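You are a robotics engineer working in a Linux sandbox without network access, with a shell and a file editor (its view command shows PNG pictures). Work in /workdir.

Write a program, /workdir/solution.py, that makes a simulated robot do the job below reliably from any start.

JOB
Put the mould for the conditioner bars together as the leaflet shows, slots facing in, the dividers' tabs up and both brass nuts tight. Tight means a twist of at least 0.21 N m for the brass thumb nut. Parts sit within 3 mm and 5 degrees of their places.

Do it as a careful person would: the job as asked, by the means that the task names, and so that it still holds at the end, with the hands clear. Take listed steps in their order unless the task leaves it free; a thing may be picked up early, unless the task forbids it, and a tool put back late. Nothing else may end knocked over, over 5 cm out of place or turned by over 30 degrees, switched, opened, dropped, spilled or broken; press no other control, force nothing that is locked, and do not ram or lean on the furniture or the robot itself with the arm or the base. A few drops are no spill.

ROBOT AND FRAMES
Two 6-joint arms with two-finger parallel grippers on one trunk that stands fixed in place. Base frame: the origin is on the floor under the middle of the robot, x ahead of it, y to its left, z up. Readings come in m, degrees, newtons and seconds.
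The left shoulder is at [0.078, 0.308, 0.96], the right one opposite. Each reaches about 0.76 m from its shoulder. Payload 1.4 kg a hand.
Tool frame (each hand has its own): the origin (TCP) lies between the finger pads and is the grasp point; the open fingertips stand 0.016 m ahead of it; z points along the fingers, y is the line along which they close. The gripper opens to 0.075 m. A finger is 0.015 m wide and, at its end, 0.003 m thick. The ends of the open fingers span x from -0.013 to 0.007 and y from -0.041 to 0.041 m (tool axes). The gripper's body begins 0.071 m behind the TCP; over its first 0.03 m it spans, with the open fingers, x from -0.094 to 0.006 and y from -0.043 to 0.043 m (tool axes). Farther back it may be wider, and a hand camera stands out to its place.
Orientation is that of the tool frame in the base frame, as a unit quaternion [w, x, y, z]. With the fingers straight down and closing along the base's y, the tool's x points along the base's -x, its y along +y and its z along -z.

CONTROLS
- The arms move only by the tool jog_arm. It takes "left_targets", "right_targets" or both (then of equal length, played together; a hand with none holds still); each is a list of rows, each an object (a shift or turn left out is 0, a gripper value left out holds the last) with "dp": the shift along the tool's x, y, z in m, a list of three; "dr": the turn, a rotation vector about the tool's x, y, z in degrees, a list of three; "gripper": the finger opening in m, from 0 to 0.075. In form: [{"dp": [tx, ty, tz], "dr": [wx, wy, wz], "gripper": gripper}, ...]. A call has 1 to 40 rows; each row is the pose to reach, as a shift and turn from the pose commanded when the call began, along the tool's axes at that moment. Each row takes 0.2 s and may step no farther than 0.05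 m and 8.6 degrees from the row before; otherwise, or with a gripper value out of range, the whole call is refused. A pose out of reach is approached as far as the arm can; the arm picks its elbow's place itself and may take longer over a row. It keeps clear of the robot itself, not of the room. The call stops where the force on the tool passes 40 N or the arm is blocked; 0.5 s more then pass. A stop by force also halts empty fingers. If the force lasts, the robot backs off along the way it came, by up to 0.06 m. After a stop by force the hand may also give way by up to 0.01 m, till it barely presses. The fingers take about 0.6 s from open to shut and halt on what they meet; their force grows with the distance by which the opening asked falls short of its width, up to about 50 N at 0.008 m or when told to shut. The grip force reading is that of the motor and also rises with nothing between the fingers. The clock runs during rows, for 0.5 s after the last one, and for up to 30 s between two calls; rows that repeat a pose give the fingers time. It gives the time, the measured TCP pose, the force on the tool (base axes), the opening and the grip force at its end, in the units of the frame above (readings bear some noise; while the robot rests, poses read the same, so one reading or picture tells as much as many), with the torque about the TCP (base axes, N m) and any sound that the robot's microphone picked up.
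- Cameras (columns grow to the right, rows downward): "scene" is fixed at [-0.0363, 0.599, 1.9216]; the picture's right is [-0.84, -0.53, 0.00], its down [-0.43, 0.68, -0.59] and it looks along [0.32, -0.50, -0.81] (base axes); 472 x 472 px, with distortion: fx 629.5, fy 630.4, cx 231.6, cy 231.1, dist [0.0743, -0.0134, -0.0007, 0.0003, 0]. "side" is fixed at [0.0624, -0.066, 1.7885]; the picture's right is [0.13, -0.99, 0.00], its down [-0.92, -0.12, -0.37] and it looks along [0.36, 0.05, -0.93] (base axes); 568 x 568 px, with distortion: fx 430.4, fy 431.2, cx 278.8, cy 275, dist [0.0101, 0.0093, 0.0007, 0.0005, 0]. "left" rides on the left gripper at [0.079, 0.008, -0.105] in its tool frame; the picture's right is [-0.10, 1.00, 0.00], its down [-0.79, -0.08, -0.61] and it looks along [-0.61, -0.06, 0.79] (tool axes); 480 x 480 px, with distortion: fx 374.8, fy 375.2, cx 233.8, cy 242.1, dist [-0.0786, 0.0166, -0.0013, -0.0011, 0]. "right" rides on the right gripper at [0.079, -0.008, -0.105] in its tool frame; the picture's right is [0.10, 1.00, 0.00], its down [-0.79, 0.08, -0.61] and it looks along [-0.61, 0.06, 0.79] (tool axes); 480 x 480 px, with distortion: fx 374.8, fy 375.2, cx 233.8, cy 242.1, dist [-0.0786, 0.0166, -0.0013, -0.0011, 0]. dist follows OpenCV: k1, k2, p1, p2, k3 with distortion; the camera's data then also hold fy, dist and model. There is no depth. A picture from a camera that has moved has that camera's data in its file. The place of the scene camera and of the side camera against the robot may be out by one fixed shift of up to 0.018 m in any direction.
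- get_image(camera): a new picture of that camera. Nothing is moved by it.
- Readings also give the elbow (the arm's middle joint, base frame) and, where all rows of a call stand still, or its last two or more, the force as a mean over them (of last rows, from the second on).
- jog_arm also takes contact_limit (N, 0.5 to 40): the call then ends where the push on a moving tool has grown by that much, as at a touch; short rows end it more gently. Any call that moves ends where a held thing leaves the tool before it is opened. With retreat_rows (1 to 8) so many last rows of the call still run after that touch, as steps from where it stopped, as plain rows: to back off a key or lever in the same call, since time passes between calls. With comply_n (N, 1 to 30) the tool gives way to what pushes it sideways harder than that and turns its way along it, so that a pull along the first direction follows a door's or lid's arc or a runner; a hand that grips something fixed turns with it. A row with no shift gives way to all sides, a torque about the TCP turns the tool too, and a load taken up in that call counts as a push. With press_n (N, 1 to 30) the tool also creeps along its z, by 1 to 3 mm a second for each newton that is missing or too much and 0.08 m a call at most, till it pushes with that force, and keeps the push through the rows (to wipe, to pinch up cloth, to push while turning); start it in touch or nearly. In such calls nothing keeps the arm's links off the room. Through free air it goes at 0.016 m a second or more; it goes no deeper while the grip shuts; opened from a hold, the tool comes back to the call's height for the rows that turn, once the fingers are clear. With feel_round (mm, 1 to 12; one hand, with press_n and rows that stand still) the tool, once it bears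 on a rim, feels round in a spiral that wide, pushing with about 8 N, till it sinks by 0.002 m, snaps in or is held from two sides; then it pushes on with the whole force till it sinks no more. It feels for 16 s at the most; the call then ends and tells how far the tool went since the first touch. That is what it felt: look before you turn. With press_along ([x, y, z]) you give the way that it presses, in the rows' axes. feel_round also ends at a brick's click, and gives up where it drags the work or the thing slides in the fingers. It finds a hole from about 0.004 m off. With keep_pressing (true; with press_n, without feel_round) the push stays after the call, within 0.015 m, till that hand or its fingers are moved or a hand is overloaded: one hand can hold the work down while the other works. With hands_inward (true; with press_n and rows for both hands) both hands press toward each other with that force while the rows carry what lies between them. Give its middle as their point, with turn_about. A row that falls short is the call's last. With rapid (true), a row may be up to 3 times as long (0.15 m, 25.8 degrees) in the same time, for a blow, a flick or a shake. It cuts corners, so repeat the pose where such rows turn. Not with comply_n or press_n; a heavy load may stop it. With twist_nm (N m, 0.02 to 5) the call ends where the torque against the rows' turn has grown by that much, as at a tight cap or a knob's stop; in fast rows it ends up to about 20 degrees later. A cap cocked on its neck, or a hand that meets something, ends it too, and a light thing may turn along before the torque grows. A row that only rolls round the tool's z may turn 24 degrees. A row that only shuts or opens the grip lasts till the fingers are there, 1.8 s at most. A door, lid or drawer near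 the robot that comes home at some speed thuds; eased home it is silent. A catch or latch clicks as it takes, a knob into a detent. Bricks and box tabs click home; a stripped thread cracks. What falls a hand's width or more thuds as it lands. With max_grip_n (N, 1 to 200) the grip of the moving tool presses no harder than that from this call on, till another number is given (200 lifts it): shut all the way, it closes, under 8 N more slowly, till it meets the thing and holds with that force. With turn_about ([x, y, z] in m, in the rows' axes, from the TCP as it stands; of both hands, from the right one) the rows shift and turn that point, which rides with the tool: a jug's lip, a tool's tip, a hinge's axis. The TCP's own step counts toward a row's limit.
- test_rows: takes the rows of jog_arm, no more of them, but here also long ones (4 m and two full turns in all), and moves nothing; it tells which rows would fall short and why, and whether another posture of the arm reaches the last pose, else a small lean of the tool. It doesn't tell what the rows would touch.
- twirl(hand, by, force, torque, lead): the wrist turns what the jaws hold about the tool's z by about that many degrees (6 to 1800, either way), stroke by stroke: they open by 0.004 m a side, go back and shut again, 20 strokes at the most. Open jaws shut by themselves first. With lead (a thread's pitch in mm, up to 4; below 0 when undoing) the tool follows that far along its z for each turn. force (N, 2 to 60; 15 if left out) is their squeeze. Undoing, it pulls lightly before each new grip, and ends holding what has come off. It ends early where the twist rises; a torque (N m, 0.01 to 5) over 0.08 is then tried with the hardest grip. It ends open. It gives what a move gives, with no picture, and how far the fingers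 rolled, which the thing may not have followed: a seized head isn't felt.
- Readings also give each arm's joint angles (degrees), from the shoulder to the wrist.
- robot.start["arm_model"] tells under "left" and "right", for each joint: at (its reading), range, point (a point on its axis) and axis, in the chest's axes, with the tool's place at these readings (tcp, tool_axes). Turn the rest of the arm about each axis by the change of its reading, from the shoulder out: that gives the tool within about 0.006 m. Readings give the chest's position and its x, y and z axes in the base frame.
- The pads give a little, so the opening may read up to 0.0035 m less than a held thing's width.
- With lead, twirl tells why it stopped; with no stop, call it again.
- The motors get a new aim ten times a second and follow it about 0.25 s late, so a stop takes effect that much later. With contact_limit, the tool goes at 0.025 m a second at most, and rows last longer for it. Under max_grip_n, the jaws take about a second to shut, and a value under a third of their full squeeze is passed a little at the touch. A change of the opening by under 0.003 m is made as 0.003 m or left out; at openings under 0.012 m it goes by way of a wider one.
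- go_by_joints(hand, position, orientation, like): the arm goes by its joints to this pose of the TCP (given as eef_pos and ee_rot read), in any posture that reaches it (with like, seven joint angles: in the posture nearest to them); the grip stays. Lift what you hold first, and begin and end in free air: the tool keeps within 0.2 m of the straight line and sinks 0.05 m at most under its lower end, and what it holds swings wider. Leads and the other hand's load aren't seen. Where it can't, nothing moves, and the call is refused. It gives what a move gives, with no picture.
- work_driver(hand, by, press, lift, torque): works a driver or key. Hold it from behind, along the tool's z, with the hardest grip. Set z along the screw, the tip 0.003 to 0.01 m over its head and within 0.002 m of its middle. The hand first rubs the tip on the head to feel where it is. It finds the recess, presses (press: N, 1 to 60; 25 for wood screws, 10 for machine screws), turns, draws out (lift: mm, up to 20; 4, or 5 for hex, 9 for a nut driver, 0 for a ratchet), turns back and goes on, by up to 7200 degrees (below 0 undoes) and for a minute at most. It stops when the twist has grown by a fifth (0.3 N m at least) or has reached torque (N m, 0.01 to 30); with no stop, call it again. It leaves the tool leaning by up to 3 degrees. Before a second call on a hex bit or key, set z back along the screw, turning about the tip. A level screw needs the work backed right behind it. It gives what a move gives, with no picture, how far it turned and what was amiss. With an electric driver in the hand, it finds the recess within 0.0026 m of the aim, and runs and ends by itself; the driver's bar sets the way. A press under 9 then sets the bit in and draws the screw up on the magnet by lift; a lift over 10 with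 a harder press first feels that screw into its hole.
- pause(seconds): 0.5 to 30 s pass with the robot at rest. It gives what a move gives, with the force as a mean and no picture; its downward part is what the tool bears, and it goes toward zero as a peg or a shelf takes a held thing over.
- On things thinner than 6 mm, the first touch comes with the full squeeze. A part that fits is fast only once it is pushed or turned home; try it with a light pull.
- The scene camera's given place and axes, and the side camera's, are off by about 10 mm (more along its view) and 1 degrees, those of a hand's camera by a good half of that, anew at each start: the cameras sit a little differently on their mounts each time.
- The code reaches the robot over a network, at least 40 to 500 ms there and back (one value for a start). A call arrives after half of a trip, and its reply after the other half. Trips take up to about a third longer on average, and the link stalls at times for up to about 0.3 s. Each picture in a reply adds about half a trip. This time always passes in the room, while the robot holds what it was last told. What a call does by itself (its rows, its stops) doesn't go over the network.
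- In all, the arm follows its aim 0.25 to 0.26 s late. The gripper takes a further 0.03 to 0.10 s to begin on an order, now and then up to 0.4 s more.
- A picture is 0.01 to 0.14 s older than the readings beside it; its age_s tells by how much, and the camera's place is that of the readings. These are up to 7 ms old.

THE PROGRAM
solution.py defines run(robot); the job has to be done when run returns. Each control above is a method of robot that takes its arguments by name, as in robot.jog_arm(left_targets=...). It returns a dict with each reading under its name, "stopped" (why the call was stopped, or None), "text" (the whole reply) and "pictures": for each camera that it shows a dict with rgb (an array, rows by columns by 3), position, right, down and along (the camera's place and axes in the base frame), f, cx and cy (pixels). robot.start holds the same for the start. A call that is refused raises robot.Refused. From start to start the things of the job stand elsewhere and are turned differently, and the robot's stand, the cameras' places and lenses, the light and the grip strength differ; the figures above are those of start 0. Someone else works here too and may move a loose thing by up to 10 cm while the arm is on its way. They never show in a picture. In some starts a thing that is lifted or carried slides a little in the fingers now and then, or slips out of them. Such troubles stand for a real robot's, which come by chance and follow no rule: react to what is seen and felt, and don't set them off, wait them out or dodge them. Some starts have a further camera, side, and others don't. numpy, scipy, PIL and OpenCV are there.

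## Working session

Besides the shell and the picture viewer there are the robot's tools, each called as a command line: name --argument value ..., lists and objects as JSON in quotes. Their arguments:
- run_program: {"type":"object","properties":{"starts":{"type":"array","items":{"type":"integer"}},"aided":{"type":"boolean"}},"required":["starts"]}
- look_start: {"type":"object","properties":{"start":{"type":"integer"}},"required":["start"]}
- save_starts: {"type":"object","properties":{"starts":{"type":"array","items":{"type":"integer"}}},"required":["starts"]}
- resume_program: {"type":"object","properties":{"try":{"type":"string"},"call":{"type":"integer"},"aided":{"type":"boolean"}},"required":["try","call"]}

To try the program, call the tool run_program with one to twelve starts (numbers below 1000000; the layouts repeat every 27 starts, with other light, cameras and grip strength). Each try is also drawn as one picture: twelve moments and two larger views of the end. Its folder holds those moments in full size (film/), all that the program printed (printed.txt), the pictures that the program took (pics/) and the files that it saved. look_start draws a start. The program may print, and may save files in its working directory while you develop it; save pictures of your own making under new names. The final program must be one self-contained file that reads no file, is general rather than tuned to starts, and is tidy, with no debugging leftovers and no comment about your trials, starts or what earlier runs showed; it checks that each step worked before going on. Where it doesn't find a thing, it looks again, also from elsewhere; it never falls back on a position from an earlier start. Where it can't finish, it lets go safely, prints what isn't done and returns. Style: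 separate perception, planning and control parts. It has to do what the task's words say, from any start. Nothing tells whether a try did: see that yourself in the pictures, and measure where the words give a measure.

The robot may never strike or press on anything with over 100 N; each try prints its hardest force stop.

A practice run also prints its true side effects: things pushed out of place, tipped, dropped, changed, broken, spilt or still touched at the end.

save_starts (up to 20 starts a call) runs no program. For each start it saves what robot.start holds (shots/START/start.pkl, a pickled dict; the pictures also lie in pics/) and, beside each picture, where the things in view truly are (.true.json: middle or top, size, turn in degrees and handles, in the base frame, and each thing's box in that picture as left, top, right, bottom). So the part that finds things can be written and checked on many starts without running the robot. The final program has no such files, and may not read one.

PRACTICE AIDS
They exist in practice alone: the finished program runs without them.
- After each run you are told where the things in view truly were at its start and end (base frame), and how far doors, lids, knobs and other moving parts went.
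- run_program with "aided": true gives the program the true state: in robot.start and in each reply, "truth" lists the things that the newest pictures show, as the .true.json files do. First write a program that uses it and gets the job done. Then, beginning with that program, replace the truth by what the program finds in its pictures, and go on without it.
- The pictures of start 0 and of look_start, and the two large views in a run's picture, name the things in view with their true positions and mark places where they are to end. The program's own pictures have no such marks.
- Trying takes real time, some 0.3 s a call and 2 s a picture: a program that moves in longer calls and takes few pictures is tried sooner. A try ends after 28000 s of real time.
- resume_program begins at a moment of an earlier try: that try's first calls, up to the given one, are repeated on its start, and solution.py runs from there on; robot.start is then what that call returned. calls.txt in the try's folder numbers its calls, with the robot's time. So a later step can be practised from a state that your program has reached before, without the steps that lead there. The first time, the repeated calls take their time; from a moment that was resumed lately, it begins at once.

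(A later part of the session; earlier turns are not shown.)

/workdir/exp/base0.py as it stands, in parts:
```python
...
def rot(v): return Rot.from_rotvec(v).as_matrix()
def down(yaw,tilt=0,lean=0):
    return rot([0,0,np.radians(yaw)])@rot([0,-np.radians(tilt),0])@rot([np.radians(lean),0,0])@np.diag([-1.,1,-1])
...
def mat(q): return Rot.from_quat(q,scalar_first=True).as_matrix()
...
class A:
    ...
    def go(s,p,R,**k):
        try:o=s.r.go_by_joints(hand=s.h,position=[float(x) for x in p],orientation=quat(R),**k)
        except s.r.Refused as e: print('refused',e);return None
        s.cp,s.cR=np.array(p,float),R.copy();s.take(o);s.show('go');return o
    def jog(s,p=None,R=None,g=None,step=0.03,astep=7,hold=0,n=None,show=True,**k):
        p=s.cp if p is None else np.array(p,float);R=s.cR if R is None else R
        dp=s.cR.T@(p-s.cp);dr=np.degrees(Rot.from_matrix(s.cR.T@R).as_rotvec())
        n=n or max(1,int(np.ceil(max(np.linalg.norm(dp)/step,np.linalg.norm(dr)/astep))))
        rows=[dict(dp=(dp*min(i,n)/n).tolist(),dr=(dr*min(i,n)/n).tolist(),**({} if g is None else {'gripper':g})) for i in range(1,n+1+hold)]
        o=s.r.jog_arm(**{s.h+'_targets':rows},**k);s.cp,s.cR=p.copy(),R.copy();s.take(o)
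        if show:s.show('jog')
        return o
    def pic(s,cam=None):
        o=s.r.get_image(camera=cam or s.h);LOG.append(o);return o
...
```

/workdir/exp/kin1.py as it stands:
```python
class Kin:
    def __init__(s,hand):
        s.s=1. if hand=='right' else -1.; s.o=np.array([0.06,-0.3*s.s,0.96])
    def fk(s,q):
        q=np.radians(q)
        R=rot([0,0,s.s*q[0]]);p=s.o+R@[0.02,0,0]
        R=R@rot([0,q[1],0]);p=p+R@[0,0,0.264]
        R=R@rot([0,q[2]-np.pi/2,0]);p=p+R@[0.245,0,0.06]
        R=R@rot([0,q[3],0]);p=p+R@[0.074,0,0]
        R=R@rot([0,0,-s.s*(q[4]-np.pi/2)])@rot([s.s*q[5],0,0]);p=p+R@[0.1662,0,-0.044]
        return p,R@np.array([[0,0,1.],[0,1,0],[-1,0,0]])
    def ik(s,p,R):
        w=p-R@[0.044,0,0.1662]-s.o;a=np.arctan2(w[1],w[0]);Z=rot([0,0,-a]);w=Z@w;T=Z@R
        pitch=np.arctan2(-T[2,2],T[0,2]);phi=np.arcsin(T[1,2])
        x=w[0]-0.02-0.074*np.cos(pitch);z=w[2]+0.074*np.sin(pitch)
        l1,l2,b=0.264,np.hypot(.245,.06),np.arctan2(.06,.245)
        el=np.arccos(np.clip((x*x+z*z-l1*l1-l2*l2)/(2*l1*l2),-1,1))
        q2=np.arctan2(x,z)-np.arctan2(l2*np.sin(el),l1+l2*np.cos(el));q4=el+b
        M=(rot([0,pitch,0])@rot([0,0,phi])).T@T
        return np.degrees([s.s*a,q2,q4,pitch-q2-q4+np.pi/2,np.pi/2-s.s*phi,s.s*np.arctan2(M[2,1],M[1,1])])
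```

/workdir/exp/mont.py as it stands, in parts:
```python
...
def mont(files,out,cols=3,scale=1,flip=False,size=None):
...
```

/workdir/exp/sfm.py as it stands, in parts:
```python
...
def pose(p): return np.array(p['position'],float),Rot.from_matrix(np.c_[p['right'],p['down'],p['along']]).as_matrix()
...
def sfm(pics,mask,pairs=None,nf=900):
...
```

```bash
cd /workdir; cat > exp/fitarm.py <<'E'
import sys;sys.path.insert(0,'exp');from sfm import *
exec(open('exp/base0.py').read());exec(open('exp/kin1.py').read())
from scipy.optimize import least_squares
np.set_printoptions(precision=2)
D=pickle.load(open('runs/005_start9/D.pkl','rb'));D=[d for d in D if 'pic' in d][:-3]
c,R,X,cnt=pickle.load(open('exp/sfm9.pkl','rb'));K=Kin('right')
pics=[d['pic']['pictures']['right'] for d in D]
he=[]
for d,p in zip(D,pics):
    a,B=pose(p);T=mat(d['o']['right_ee_rot']);he.append(np.r_[T.T@(a-d['o']['right_eef_pos']),Rot.from_matrix(T.T@B).as_rotvec()])
he=np.median(he,0);print(he*1e3);hp,hR=he[:3],rot(he[3:])
Q=[]
for p in pics:
    a,B=pose(p);T=B@hR.T;Q.append(K.ik(a-T@hp,T))
Q=np.array(Q)
def grav(q):
    def U(q):
        q_=np.radians(q);z2=0.264*np.cos(q_[1]);a=q_[1]+q_[2]-np.pi/2;z3=-0.245*np.sin(a)+0.06*np.cos(a)
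        p,T=K.fk(q);return 9.8*(1.0*z2*0.5+0.9*(z2+z3*0.5)+0.4*(z2+z3-0.05*np.sin(a+q_[3]))+0.9*(p+T@[-0.04,0,-0.11])[2])
    return np.array([(U(q+e*.01)-U(q-e*.01))/np.radians(.02) for e in np.eye(6)])
G=np.array([grav(q) for q in Q]);print(G.mean(0),G.std(0))
def res(x,full=False):
    out=[];gR=rot(x[0:3]/57.3)
    for i,q in enumerate(Q):
        p,T=K.fk(q+x[7:13]-x[19:25]*G[i]);a=p+T@(hp+x[13:16]/1e3);B=T@rot(x[16:19]/57.3)@hR
        ct=gR@(c[i]-c.mean(0))*(1+x[6]/100)+c.mean(0)+x[3:6]/1e3;Rt=gR@R[i]
        if full:
            Tt=Rt@hR.T@rot(-x[16:19]/57.3);out.append(K.ik(ct-Tt@(hp+x[13:16]/1e3),Tt)-(q+x[7:13]-x[19:25]*G[i]))
        else: out.append(np.r_[(ct-a)*1e3,Rot.from_matrix(Rt@B.T).as_rotvec()*200])
    if full:return np.array(out)
    return np.r_[np.ravel(out),x[7:13]/3,x[13:16]/10,x[16:19]/2,x[19:25]]
s=least_squares(res,np.zeros(25),loss='soft_l1');x=s.x
print('gauge',x[:7],'off',x[7:13],'he',x[13:19],'comp',x[19:25])
r=res(x)[:-18].reshape(-1,6);print(r.std(0));dq=res(x,True)
for i in list(range(0,23,2))+list(range(23,62)):print(i,Q[i],'|',r[i],'|',dq[i])
E
python3 exp/fitarm.py
```

```text
[  79.88   -8.1  -104.66 -531.48 -484.35 1413.71]
[ 0.   -8.68 -4.44 -0.16  0.   -0.  ] [0.   0.56 0.12 0.12 0.05 0.  ]
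gauge [  0.78  -2.19   4.15  14.54  -4.75 -10.07  -5.85] off [-0.18 -0.3   0.39 -2.46 -0.71 -3.23] he [-6.85 -1.57  9.73 -0.35  0.27 -0.89] comp [-0.    0.   -0.06  0.41  0.75  0.02]
[0.37 0.91 0.35 0.43 0.4  0.55]
0 [12.09 34.08 76.83 59.92 91.24 11.18] | [-0.54  0.69  0.36  0.24 -0.06  0.9 ] | [ 0.15 -0.12  0.1  -0.01 -0.08 -0.09]
2 [12.41 34.47 76.47 60.37 93.23 13.05] | [ 0.09 -1.08  0.34  0.48 -0.19 -0.28] | [-0.19 -0.11  0.07 -0.04 -0.14 -0.08]
4 [13.4  35.11 75.82 62.23 95.42 15.09] | [-0.12 -1.02 -0.07  0.31 -0.18 -0.37] | [-0.17 -0.14  0.22 -0.15 -0.08 -0.05]
6 [13.53 35.61 75.27 63.35 96.09 15.84] | [ 0.12 -0.55  0.48 -0.    0.05 -0.3 ] | [-0.1  -0.01 -0.09  0.11 -0.   -0.01]
8 [13.06 35.57 75.29 61.73 94.78 14.58] | [ 0.01 -0.12  0.25  0.32 -0.    0.44] | [-0.   -0.03 -0.02  0.02 -0.11 -0.11]
10 [12.27 35.59 75.64 59.85 92.65 12.43] | [-0.1   1.02  0.31 -0.43  0.    0.25] | [ 0.18  0.04 -0.13  0.12  0.14  0.08]
12 [11.65 35.48 76.71 57.69 90.91 10.91] | [ 0.08  0.73  0.06 -0.57  0.16  0.25] | [ 0.14  0.11 -0.17  0.14  0.16  0.03]
14 [10.88 35.07 77.11 56.28 89.09  8.86] | [ 0.1   0.72 -0.15 -0.52  0.18  0.22] | [ 0.13  0.12 -0.14  0.09  0.15  0.04]
16 [10.54 34.56 77.68 54.82 88.27  7.89] | [-0.09  0.9  -0.25 -0.39 -0.1   0.32] | [ 0.16  0.02  0.02 -0.05  0.13  0.04]
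18 [11.03 34.52 77.67 56.07 89.44  9.16] | [ 0.41 -1.27 -0.23  0.3  -0.06 -0.3 ] | [-0.21  0.02  0.01 -0.06 -0.11 -0.1 ]
20 [11.6  34.53 76.84 58.35 91.29 10.85] | [ 0.35 -0.97 -0.01  0.3  -0.08 -0.33] | [-0.17  0.   -0.02 -0.03 -0.09 -0.06]
22 [12.34 34.59 76.6  59.81 93.15 12.99] | [ 0.25 -1.04  0.12  0.38 -0.07 -0.3 ] | [-0.18 -0.03  0.02 -0.03 -0.12 -0.08]
23 [12.52 34.59 75.51 55.18 94.57 15.13] | [ 0.19 -0.67  0.04  0.12  0.42  0.2 ] | [-0.09  0.09 -0.13  0.13 -0.1  -0.13]
24 [13.27 34.51 76.16 56.83 94.92 11.37] | [ 0.34 -1.01  0.13  0.12  0.53 -0.18] | [-0.17  0.12 -0.19  0.19 -0.09 -0.09]
25 [12.13 34.53 78.12 62.78 94.45 12.76] | [ 0.35 -1.23  0.   -0.4  -0.17 -0.45] | [-0.18 -0.   -0.01 -0.02  0.12 -0.06]
26 [12.31 35.4  77.97 57.84 93.04 10.64] | [-0.31  0.72  0.33 -0.08 -0.08  0.3 ] | [ 0.13 -0.06  0.01  0.03  0.03  0.04]
27 [10.5  35.45 76.26 57.39 95.05  8.24] | [-0.2   0.87  0.31  0.6   0.02  0.09] | [ 0.08 -0.04 -0.02  0.04 -0.15  0.1 ]
28 [11.31 35.34 75.33 60.57 89.93 12.51] | [ 0.16 -1.23  0.02 -0.35  0.38 -0.24] | [-0.16  0.07 -0.08  0.14  0.06 -0.11]
29 [11.36 35.94 75.26 58.09 92.73 15.96] | [ 0.68 -1.05  0.2   0.43 -0.25 -0.43] | [-0.2   0.03 -0.11 -0.01 -0.12 -0.05]
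30 [11.71 35.83 76.73 62.34 89.13 14.82] | [ 0.29  0.8   0.28 -0.57 -0.3   0.02] | [ 0.13  0.06 -0.19  0.08  0.19  0.1 ]
31 [10.67 35.98 77.13 62.56 92.77  9.9 ] | [-0.35  0.5   0.04 -0.43 -0.48 -0.14] | [ 0.09 -0.14  0.18 -0.14  0.16  0.11]
32 [10.27 35.93 75.85 55.4  93.7   7.9 ] | [-0.05  0.33 -0.18  0.57  0.17  0.01] | [ 0.01  0.02  0.01 -0.01 -0.16  0.05]
33 [11.41 35.83 77.57 58.68 90.55  8.32] | [ 0.04  0.41  0.02 -0.6  -0.09  0.63] | [ 0.13  0.03 -0.06  0.03  0.16 -0.08]
34 [13.09 35.19 75.74 57.57 94.5  12.  ] | [0.18 0.32 0.28 0.39 0.22 0.56] | [ 0.04  0.08 -0.18  0.13 -0.15 -0.08]
35 [11.61 35.39 75.49 61.64 91.86 14.2 ] | [-0.3   0.01  0.38 -0.43 -0.35  0.66] | [ 0.08 -0.13  0.09 -0.04  0.12 -0.13]
36 [13.62 34.91 77.34 55.34 90.62 11.74] | [ 0.11 -0.4   0.05 -0.13  0.47 -0.56] | [-0.09  0.1  -0.13  0.17  0.02  0.07]
37 [13.22 35.46 76.29 63.4  90.38  9.26] | [-0.02 -0.65 -0.07 -0.03  0.07 -0.98] | [-0.15 -0.02  0.06 -0.02  0.02  0.13]
38 [ 11.15  23.85  90.76  51.2   83.55 -57.68] | [-0.8   0.42  0.04 -0.03 -0.17 -0.3 ] | [ 0.08 -0.16  0.22 -0.13  0.06  0.16]
39 [ 9.56 58.19 29.51 85.77 90.66 29.19] | [-0.22  0.56  0.09  0.63 -0.81  0.91] | [ 0.09 -0.41  0.69 -0.54 -0.17 -0.14]
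40 [13.79 45.17 61.75 75.49 82.75 10.05] | [-1.19 -0.89 -1.13 -1.21  2.05 -0.89] | [-0.11  0.09  0.39  0.15  0.2   0.15]
41 [ 11.16  32.96  83.43  54.99  78.64 -81.5 ] | [-0.27  0.49 -0.27 -0.07  0.69 -0.22] | [ 0.07  0.11 -0.14  0.2   0.01  0.14]
42 [13.39 44.06 63.7  61.52 81.91 -2.95] | [ 1.04 -1.39 -0.2   0.24 -0.49  0.04] | [-0.2   0.08 -0.14 -0.06 -0.08 -0.2 ]
43 [ 3.22 44.15 59.73 80.31 92.3  66.52] | [-0.03  1.01 -0.71  0.12 -0.14  0.86] | [ 0.16  0.1  -0.01 -0.13 -0.03 -0.09]
44 [ 17.1   27.81  84.26  50.23  81.71 -53.03] | [ 0.11 -0.88  0.34 -0.4  -0.13 -1.19] | [-0.11  0.08 -0.14  0.04  0.19  0.18]
45 [14.55 41.92 59.98 86.96 99.7  96.97] | [ 0.08  1.15 -0.64 -0.34 -0.88  0.95] | [ 0.18  0.07 -0.05 -0.25  0.17 -0.08]
46 [ 12.61  40.55  66.84  67.01  78.54 -25.07] | [-0.39  0.94  0.14 -0.16 -0.08 -0.08] | [ 0.13 -0.07  0.08 -0.06  0.07  0.15]
47 [ 6.15 26.06 86.53 50.93 97.24 80.36] | [-0.1  -0.1   0.09  0.36  0.3   1.01] | [-0.03  0.14 -0.17  0.08 -0.21 -0.27]
48 [ 14.29  43.56  59.17  67.78 103.94  73.53] | [ 0.69  0.   -0.15  0.44  0.15 -0.31] | [-0.05  0.18 -0.22  0.07 -0.12  0.06]
49 [ 10.32  47.73  46.64  74.87  92.3  -23.26] | [-0.3   0.57 -0.21  0.12 -0.69 -0.11] | [ 0.07 -0.28  0.5  -0.41  0.03  0.1 ]
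50 [ 10.73  33.03  81.19  54.66  73.73 -86.87] | [-0.44  0.05 -0.71  0.09  0.16 -0.69] | [ 0.02  0.01  0.13 -0.17  0.02  0.23]
51 [ 16.74  35.34  75.76  49.43  89.07 -28.04] | [ 0.5  -0.99 -0.59  0.43 -0.47 -0.16] | [-0.16 -0.05  0.17 -0.28 -0.12 -0.08]
52 [ 15.49  50.5   52.19  79.02 106.14  39.94] | [-0.01  0.98 -0.55  0.29 -0.15  0.82] | [ 0.15  0.07 -0.01 -0.14 -0.07 -0.09]
53 [  4.76  55.37  34.59  87.26  70.03 -47.26] | [-0.55  0.47  0.26  0.34 -0.61 -0.17] | [ 0.04 -0.55  0.91 -0.58 -0.08  0.1 ]
54 [ 17.78  49.91  44.79  85.53  77.5  -53.24] | [ 0.29  2.79  0.23 -0.28  0.69  0.17] | [ 0.32  0.68 -1.23  0.7   0.03  0.28]
55 [ 18.1   50.01  44.85  87.26  80.88 -63.91] | [ 0.52 -0.1   0.54  0.24  0.06 -0.99] | [-0.07  0.42 -0.91  0.45 -0.07  0.22]
56 [13.43 32.62 85.74 52.41 91.49 -1.65] | [-0.35  0.41 -0.32  0.04  0.28  1.35] | [ 0.15 -0.01  0.12 -0.03 -0.08 -0.23]
57 [ 4.72 31.42 77.97 54.74 86.1  18.67] | [ 0.1  -0.01 -0.46 -0.59 -0.16  0.67] | [ 0.08  0.03  0.02 -0.08  0.13 -0.16]
58 [  7.55  47.01  49.96  86.43  75.85 -71.69] | [-0.74 -1.89  0.18  0.89 -0.41 -1.5 ] | [-0.29 -0.25  0.29 -0.23 -0.24  0.14]
59 [16.62 59.17 31.77 83.1  93.36  9.93] | [ 0.49 -1.07 -0.43  0.38  0.02 -0.17] | [-0.16  0.    0.08 -0.12 -0.12 -0.1 ]
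60 [ 15.97  31.68  86.92  46.15  88.18 -32.22] | [-0.11  0.8  -0.24 -0.53  0.08  0.08] | [ 0.14  0.09 -0.03 -0.    0.17  0.07]
61 [ 15.08  54.82  39.31  86.99 110.    65.43] | [-0.39  0.61 -0.21  0.31  0.17  0.62] | [ 0.08 -0.01  0.1  -0.1  -0.1  -0.1 ]
```

```bash
cd /workdir
python3 - <<'E'
import cv2,numpy as np,sys,pickle
sys.path.insert(0,'exp');from mont import mont
D=pickle.load(open('runs/005_start9/D.pkl','rb'));D=[d for d in D if 'pic' in d]
def g(im): return (255*np.clip(im[170:,:,::-1]/120.,0,1)**0.8).astype('u1')
a=np.mean([d['pic']['pictures']['right']['rgb'] for d in D[38:-3]],0)
ims=[g(a)]+[g(d['pic']['pictures']['right']['rgb']) for d in D[-3:]]
print([d['o']['right_grip_width'] for d in D[-4:]])
mont(ims,'v/a.png',2,1.6)
E
python3 - <<'E'
import cv2,numpy as np,sys
sys.path.insert(0,'/workdir/exp');from mont import mont
def crop(f,x,y,w,h,s):
    im=cv2.imread(f)[y:y+h,x:x+w]
    im=(255*np.clip(im/170.,0,1)**0.7).astype('u1')
    return cv2.resize(im,None,fx=s,fy=s,interpolation=cv2.INTER_CUBIC)
mont([cv2.resize((255*np.clip(cv2.imread(f'/workdir/shots/{s}/pics/000_scene.png')/170.,0,1)**0.7).astype('u1'),None,fx=1.1,fy=1.1) for s in (6,13,17)],'/workdir/v/b.png',3)
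E
```

```text
[0.0749, 0.0499, 0.025, 0.0]
```

View /workdir/v/a.png

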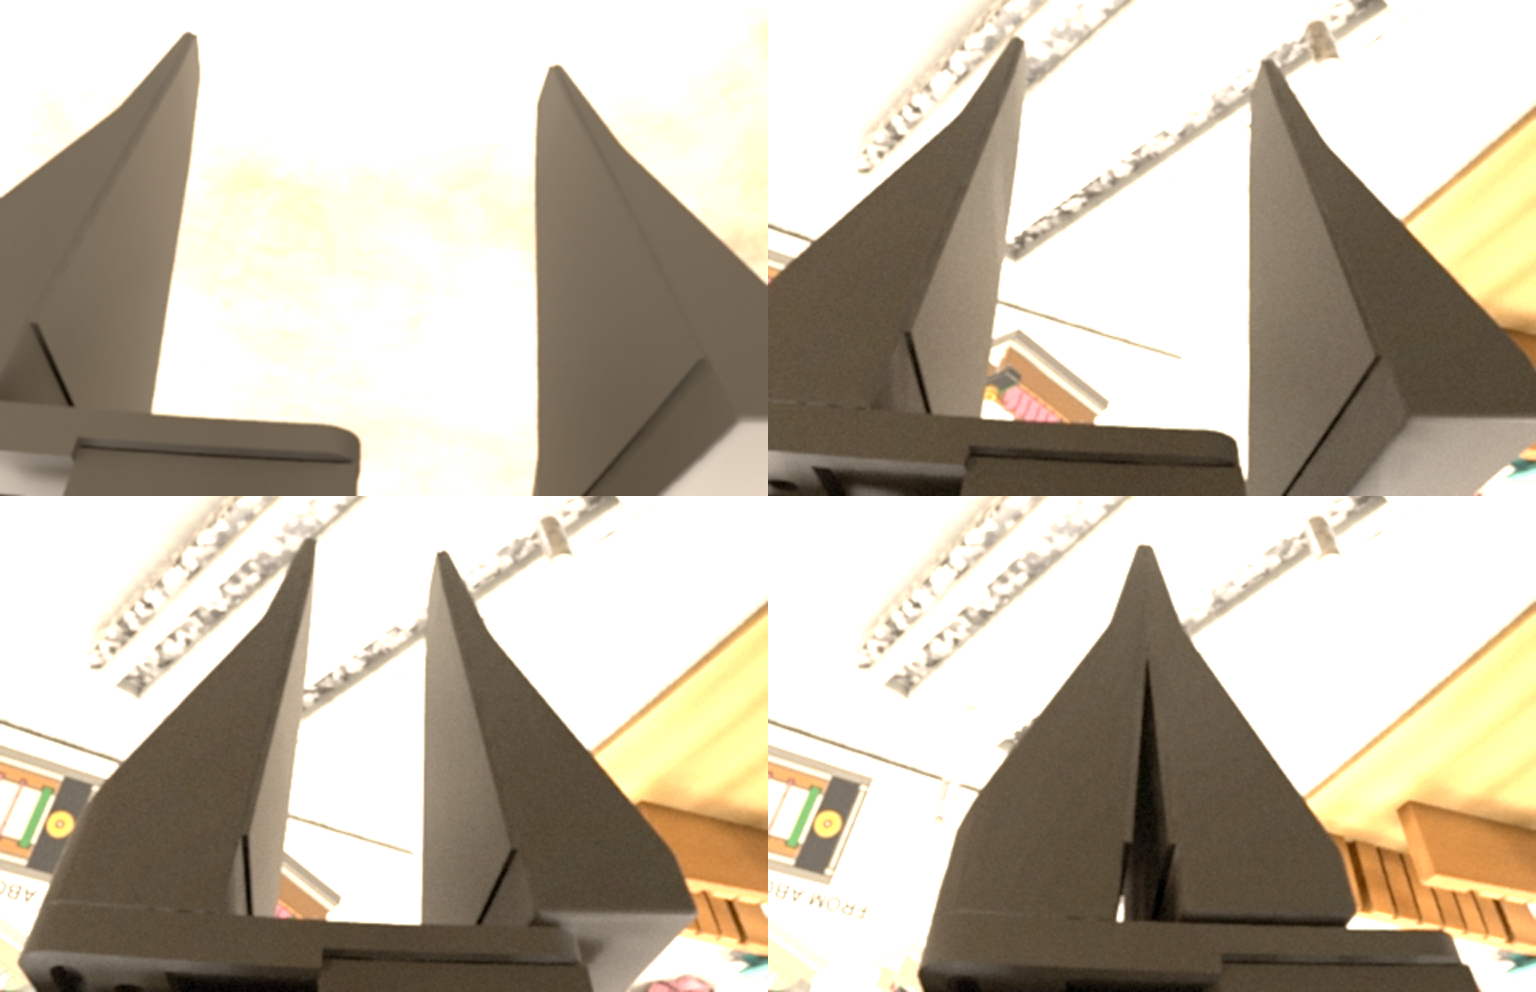

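View /workdir/v/b.png

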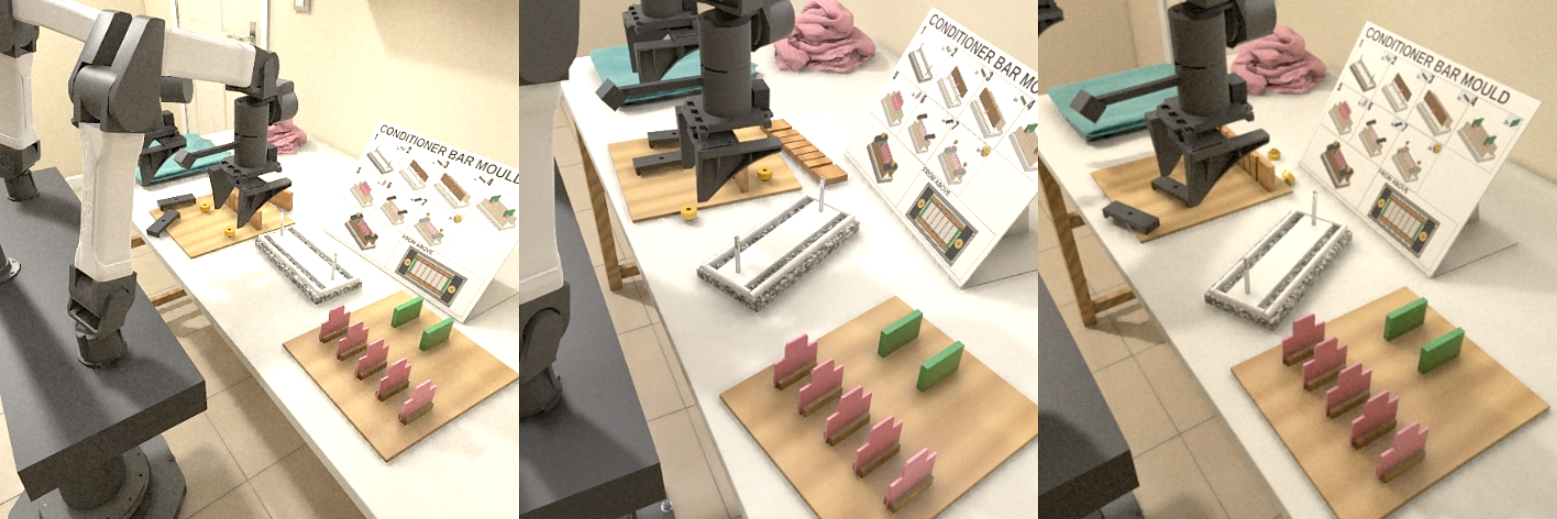

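```bash
cd /workdir; cat > exp/e3.py <<'E'
def run(robot):
    L,R=A(robot,'left'),A(robot,'right');D=[]
    def shot(a,g=None):
        if g is not None: a.jog(g=g,hold=3,show=False)
        o=a.pic();D.append(dict(hand=a.h,o=a.o,pic=o['pictures'][a.h],truth=o.get('truth')))
    R.go([0.26,-0.45,1.0],down(0));L.go([0.26,0.38,1.0],down(0))
    for c in ('scene','side'):
        o=L.pic(c);D.append(dict(hand=c,o=L.o,pic=o['pictures'][c],truth=o.get('truth')))
    for a,s,dy in ((L,1,0),(R,-1,-0.13)):
        shot(a)
        for p,yaw,tilt,lean,g in [((0.43,0.36+dy*-1,0.97),0,5,0,None),((0.50,0.22-dy,0.97),-20,12,0,None),((0.30,0.17-dy,1.0),-12,0,0,None),((0.40,0.03-dy*.5,0.96),-30,5,0,None),
                       ((0.38,0.05-dy,0.97),-85,0,0,0.035),((0.48,0.10-dy,0.95),-95,0,-15,0.0),((0.42,0.22-dy,0.95),50,0,0,0.075)]:
            a.go([p[0],p[1]*s,p[2]],down(yaw*s,tilt,lean*s));shot(a,g)
        a.go([0.26,0.4*s,1.0],down(0))
    pickle.dump(D,open('D.pkl','wb'))
E
cat exp/base0.py exp/kin1.py exp/e3.py > solution.py; python3 - <<'E'
exec(open('/workdir/solution.py').read())
for h,s,dy in (('left',1,0),('right',-1,-0.13)):
  for p,yaw,tilt,lean,g in [((0.43,0.36+dy*-1,0.97),0,5,0,None),((0.50,0.22-dy,0.97),-20,12,0,None),((0.30,0.17-dy,1.0),-12,0,0,None),((0.40,0.03-dy*.5,0.96),-30,5,0,None),
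                       ((0.38,0.05-dy,0.97),-85,0,0,0.035),((0.48,0.10-dy,0.95),-95,0,-15,0.0),((0.42,0.22-dy,0.95),50,0,0,0.075)]:
    print(Kin(h).ik(np.array([p[0],p[1]*s,p[2]]),down(yaw*s,tilt,lean*s)))
E
```

```text
[-8.5445 28.5328 70.4087 76.1137 89.258  -8.5125]
[10.4845 41.3601 49.5756 77.2247 88.0303 -9.3112]
[26.1798  9.5805 89.6595 80.7601 90.     14.1798]
[37.9201 46.7912 42.6524 85.6039 90.6881  7.8903]
[ 42.2191  39.9791  52.8343  87.1866  90.     -42.7809]
[ 28.3412  66.8129  13.7608 113.2477  84.1142 -67.3728]
[ 6.7991 26.7567 78.2609 74.9824 90.     56.7991]
[-25.444   39.8889  52.2979  83.2961  87.8541 -25.3594]
[ -6.0019  40.0249  51.7831  77.3764  84.7703 -25.5065]
[  1.8512   2.493   97.5286  79.9784  90.     -10.1488]
[31.0127 34.3418 63.6991 76.9599 90.0883  1.0088]
[ 26.8355  20.0914  83.1547  76.7538  90.     -58.1645]
[ 14.3679  64.8378  13.7608 116.2102  87.5855 -80.9459]
[-12.1656  28.2543  76.0393  75.7064  90.      37.8344]
```

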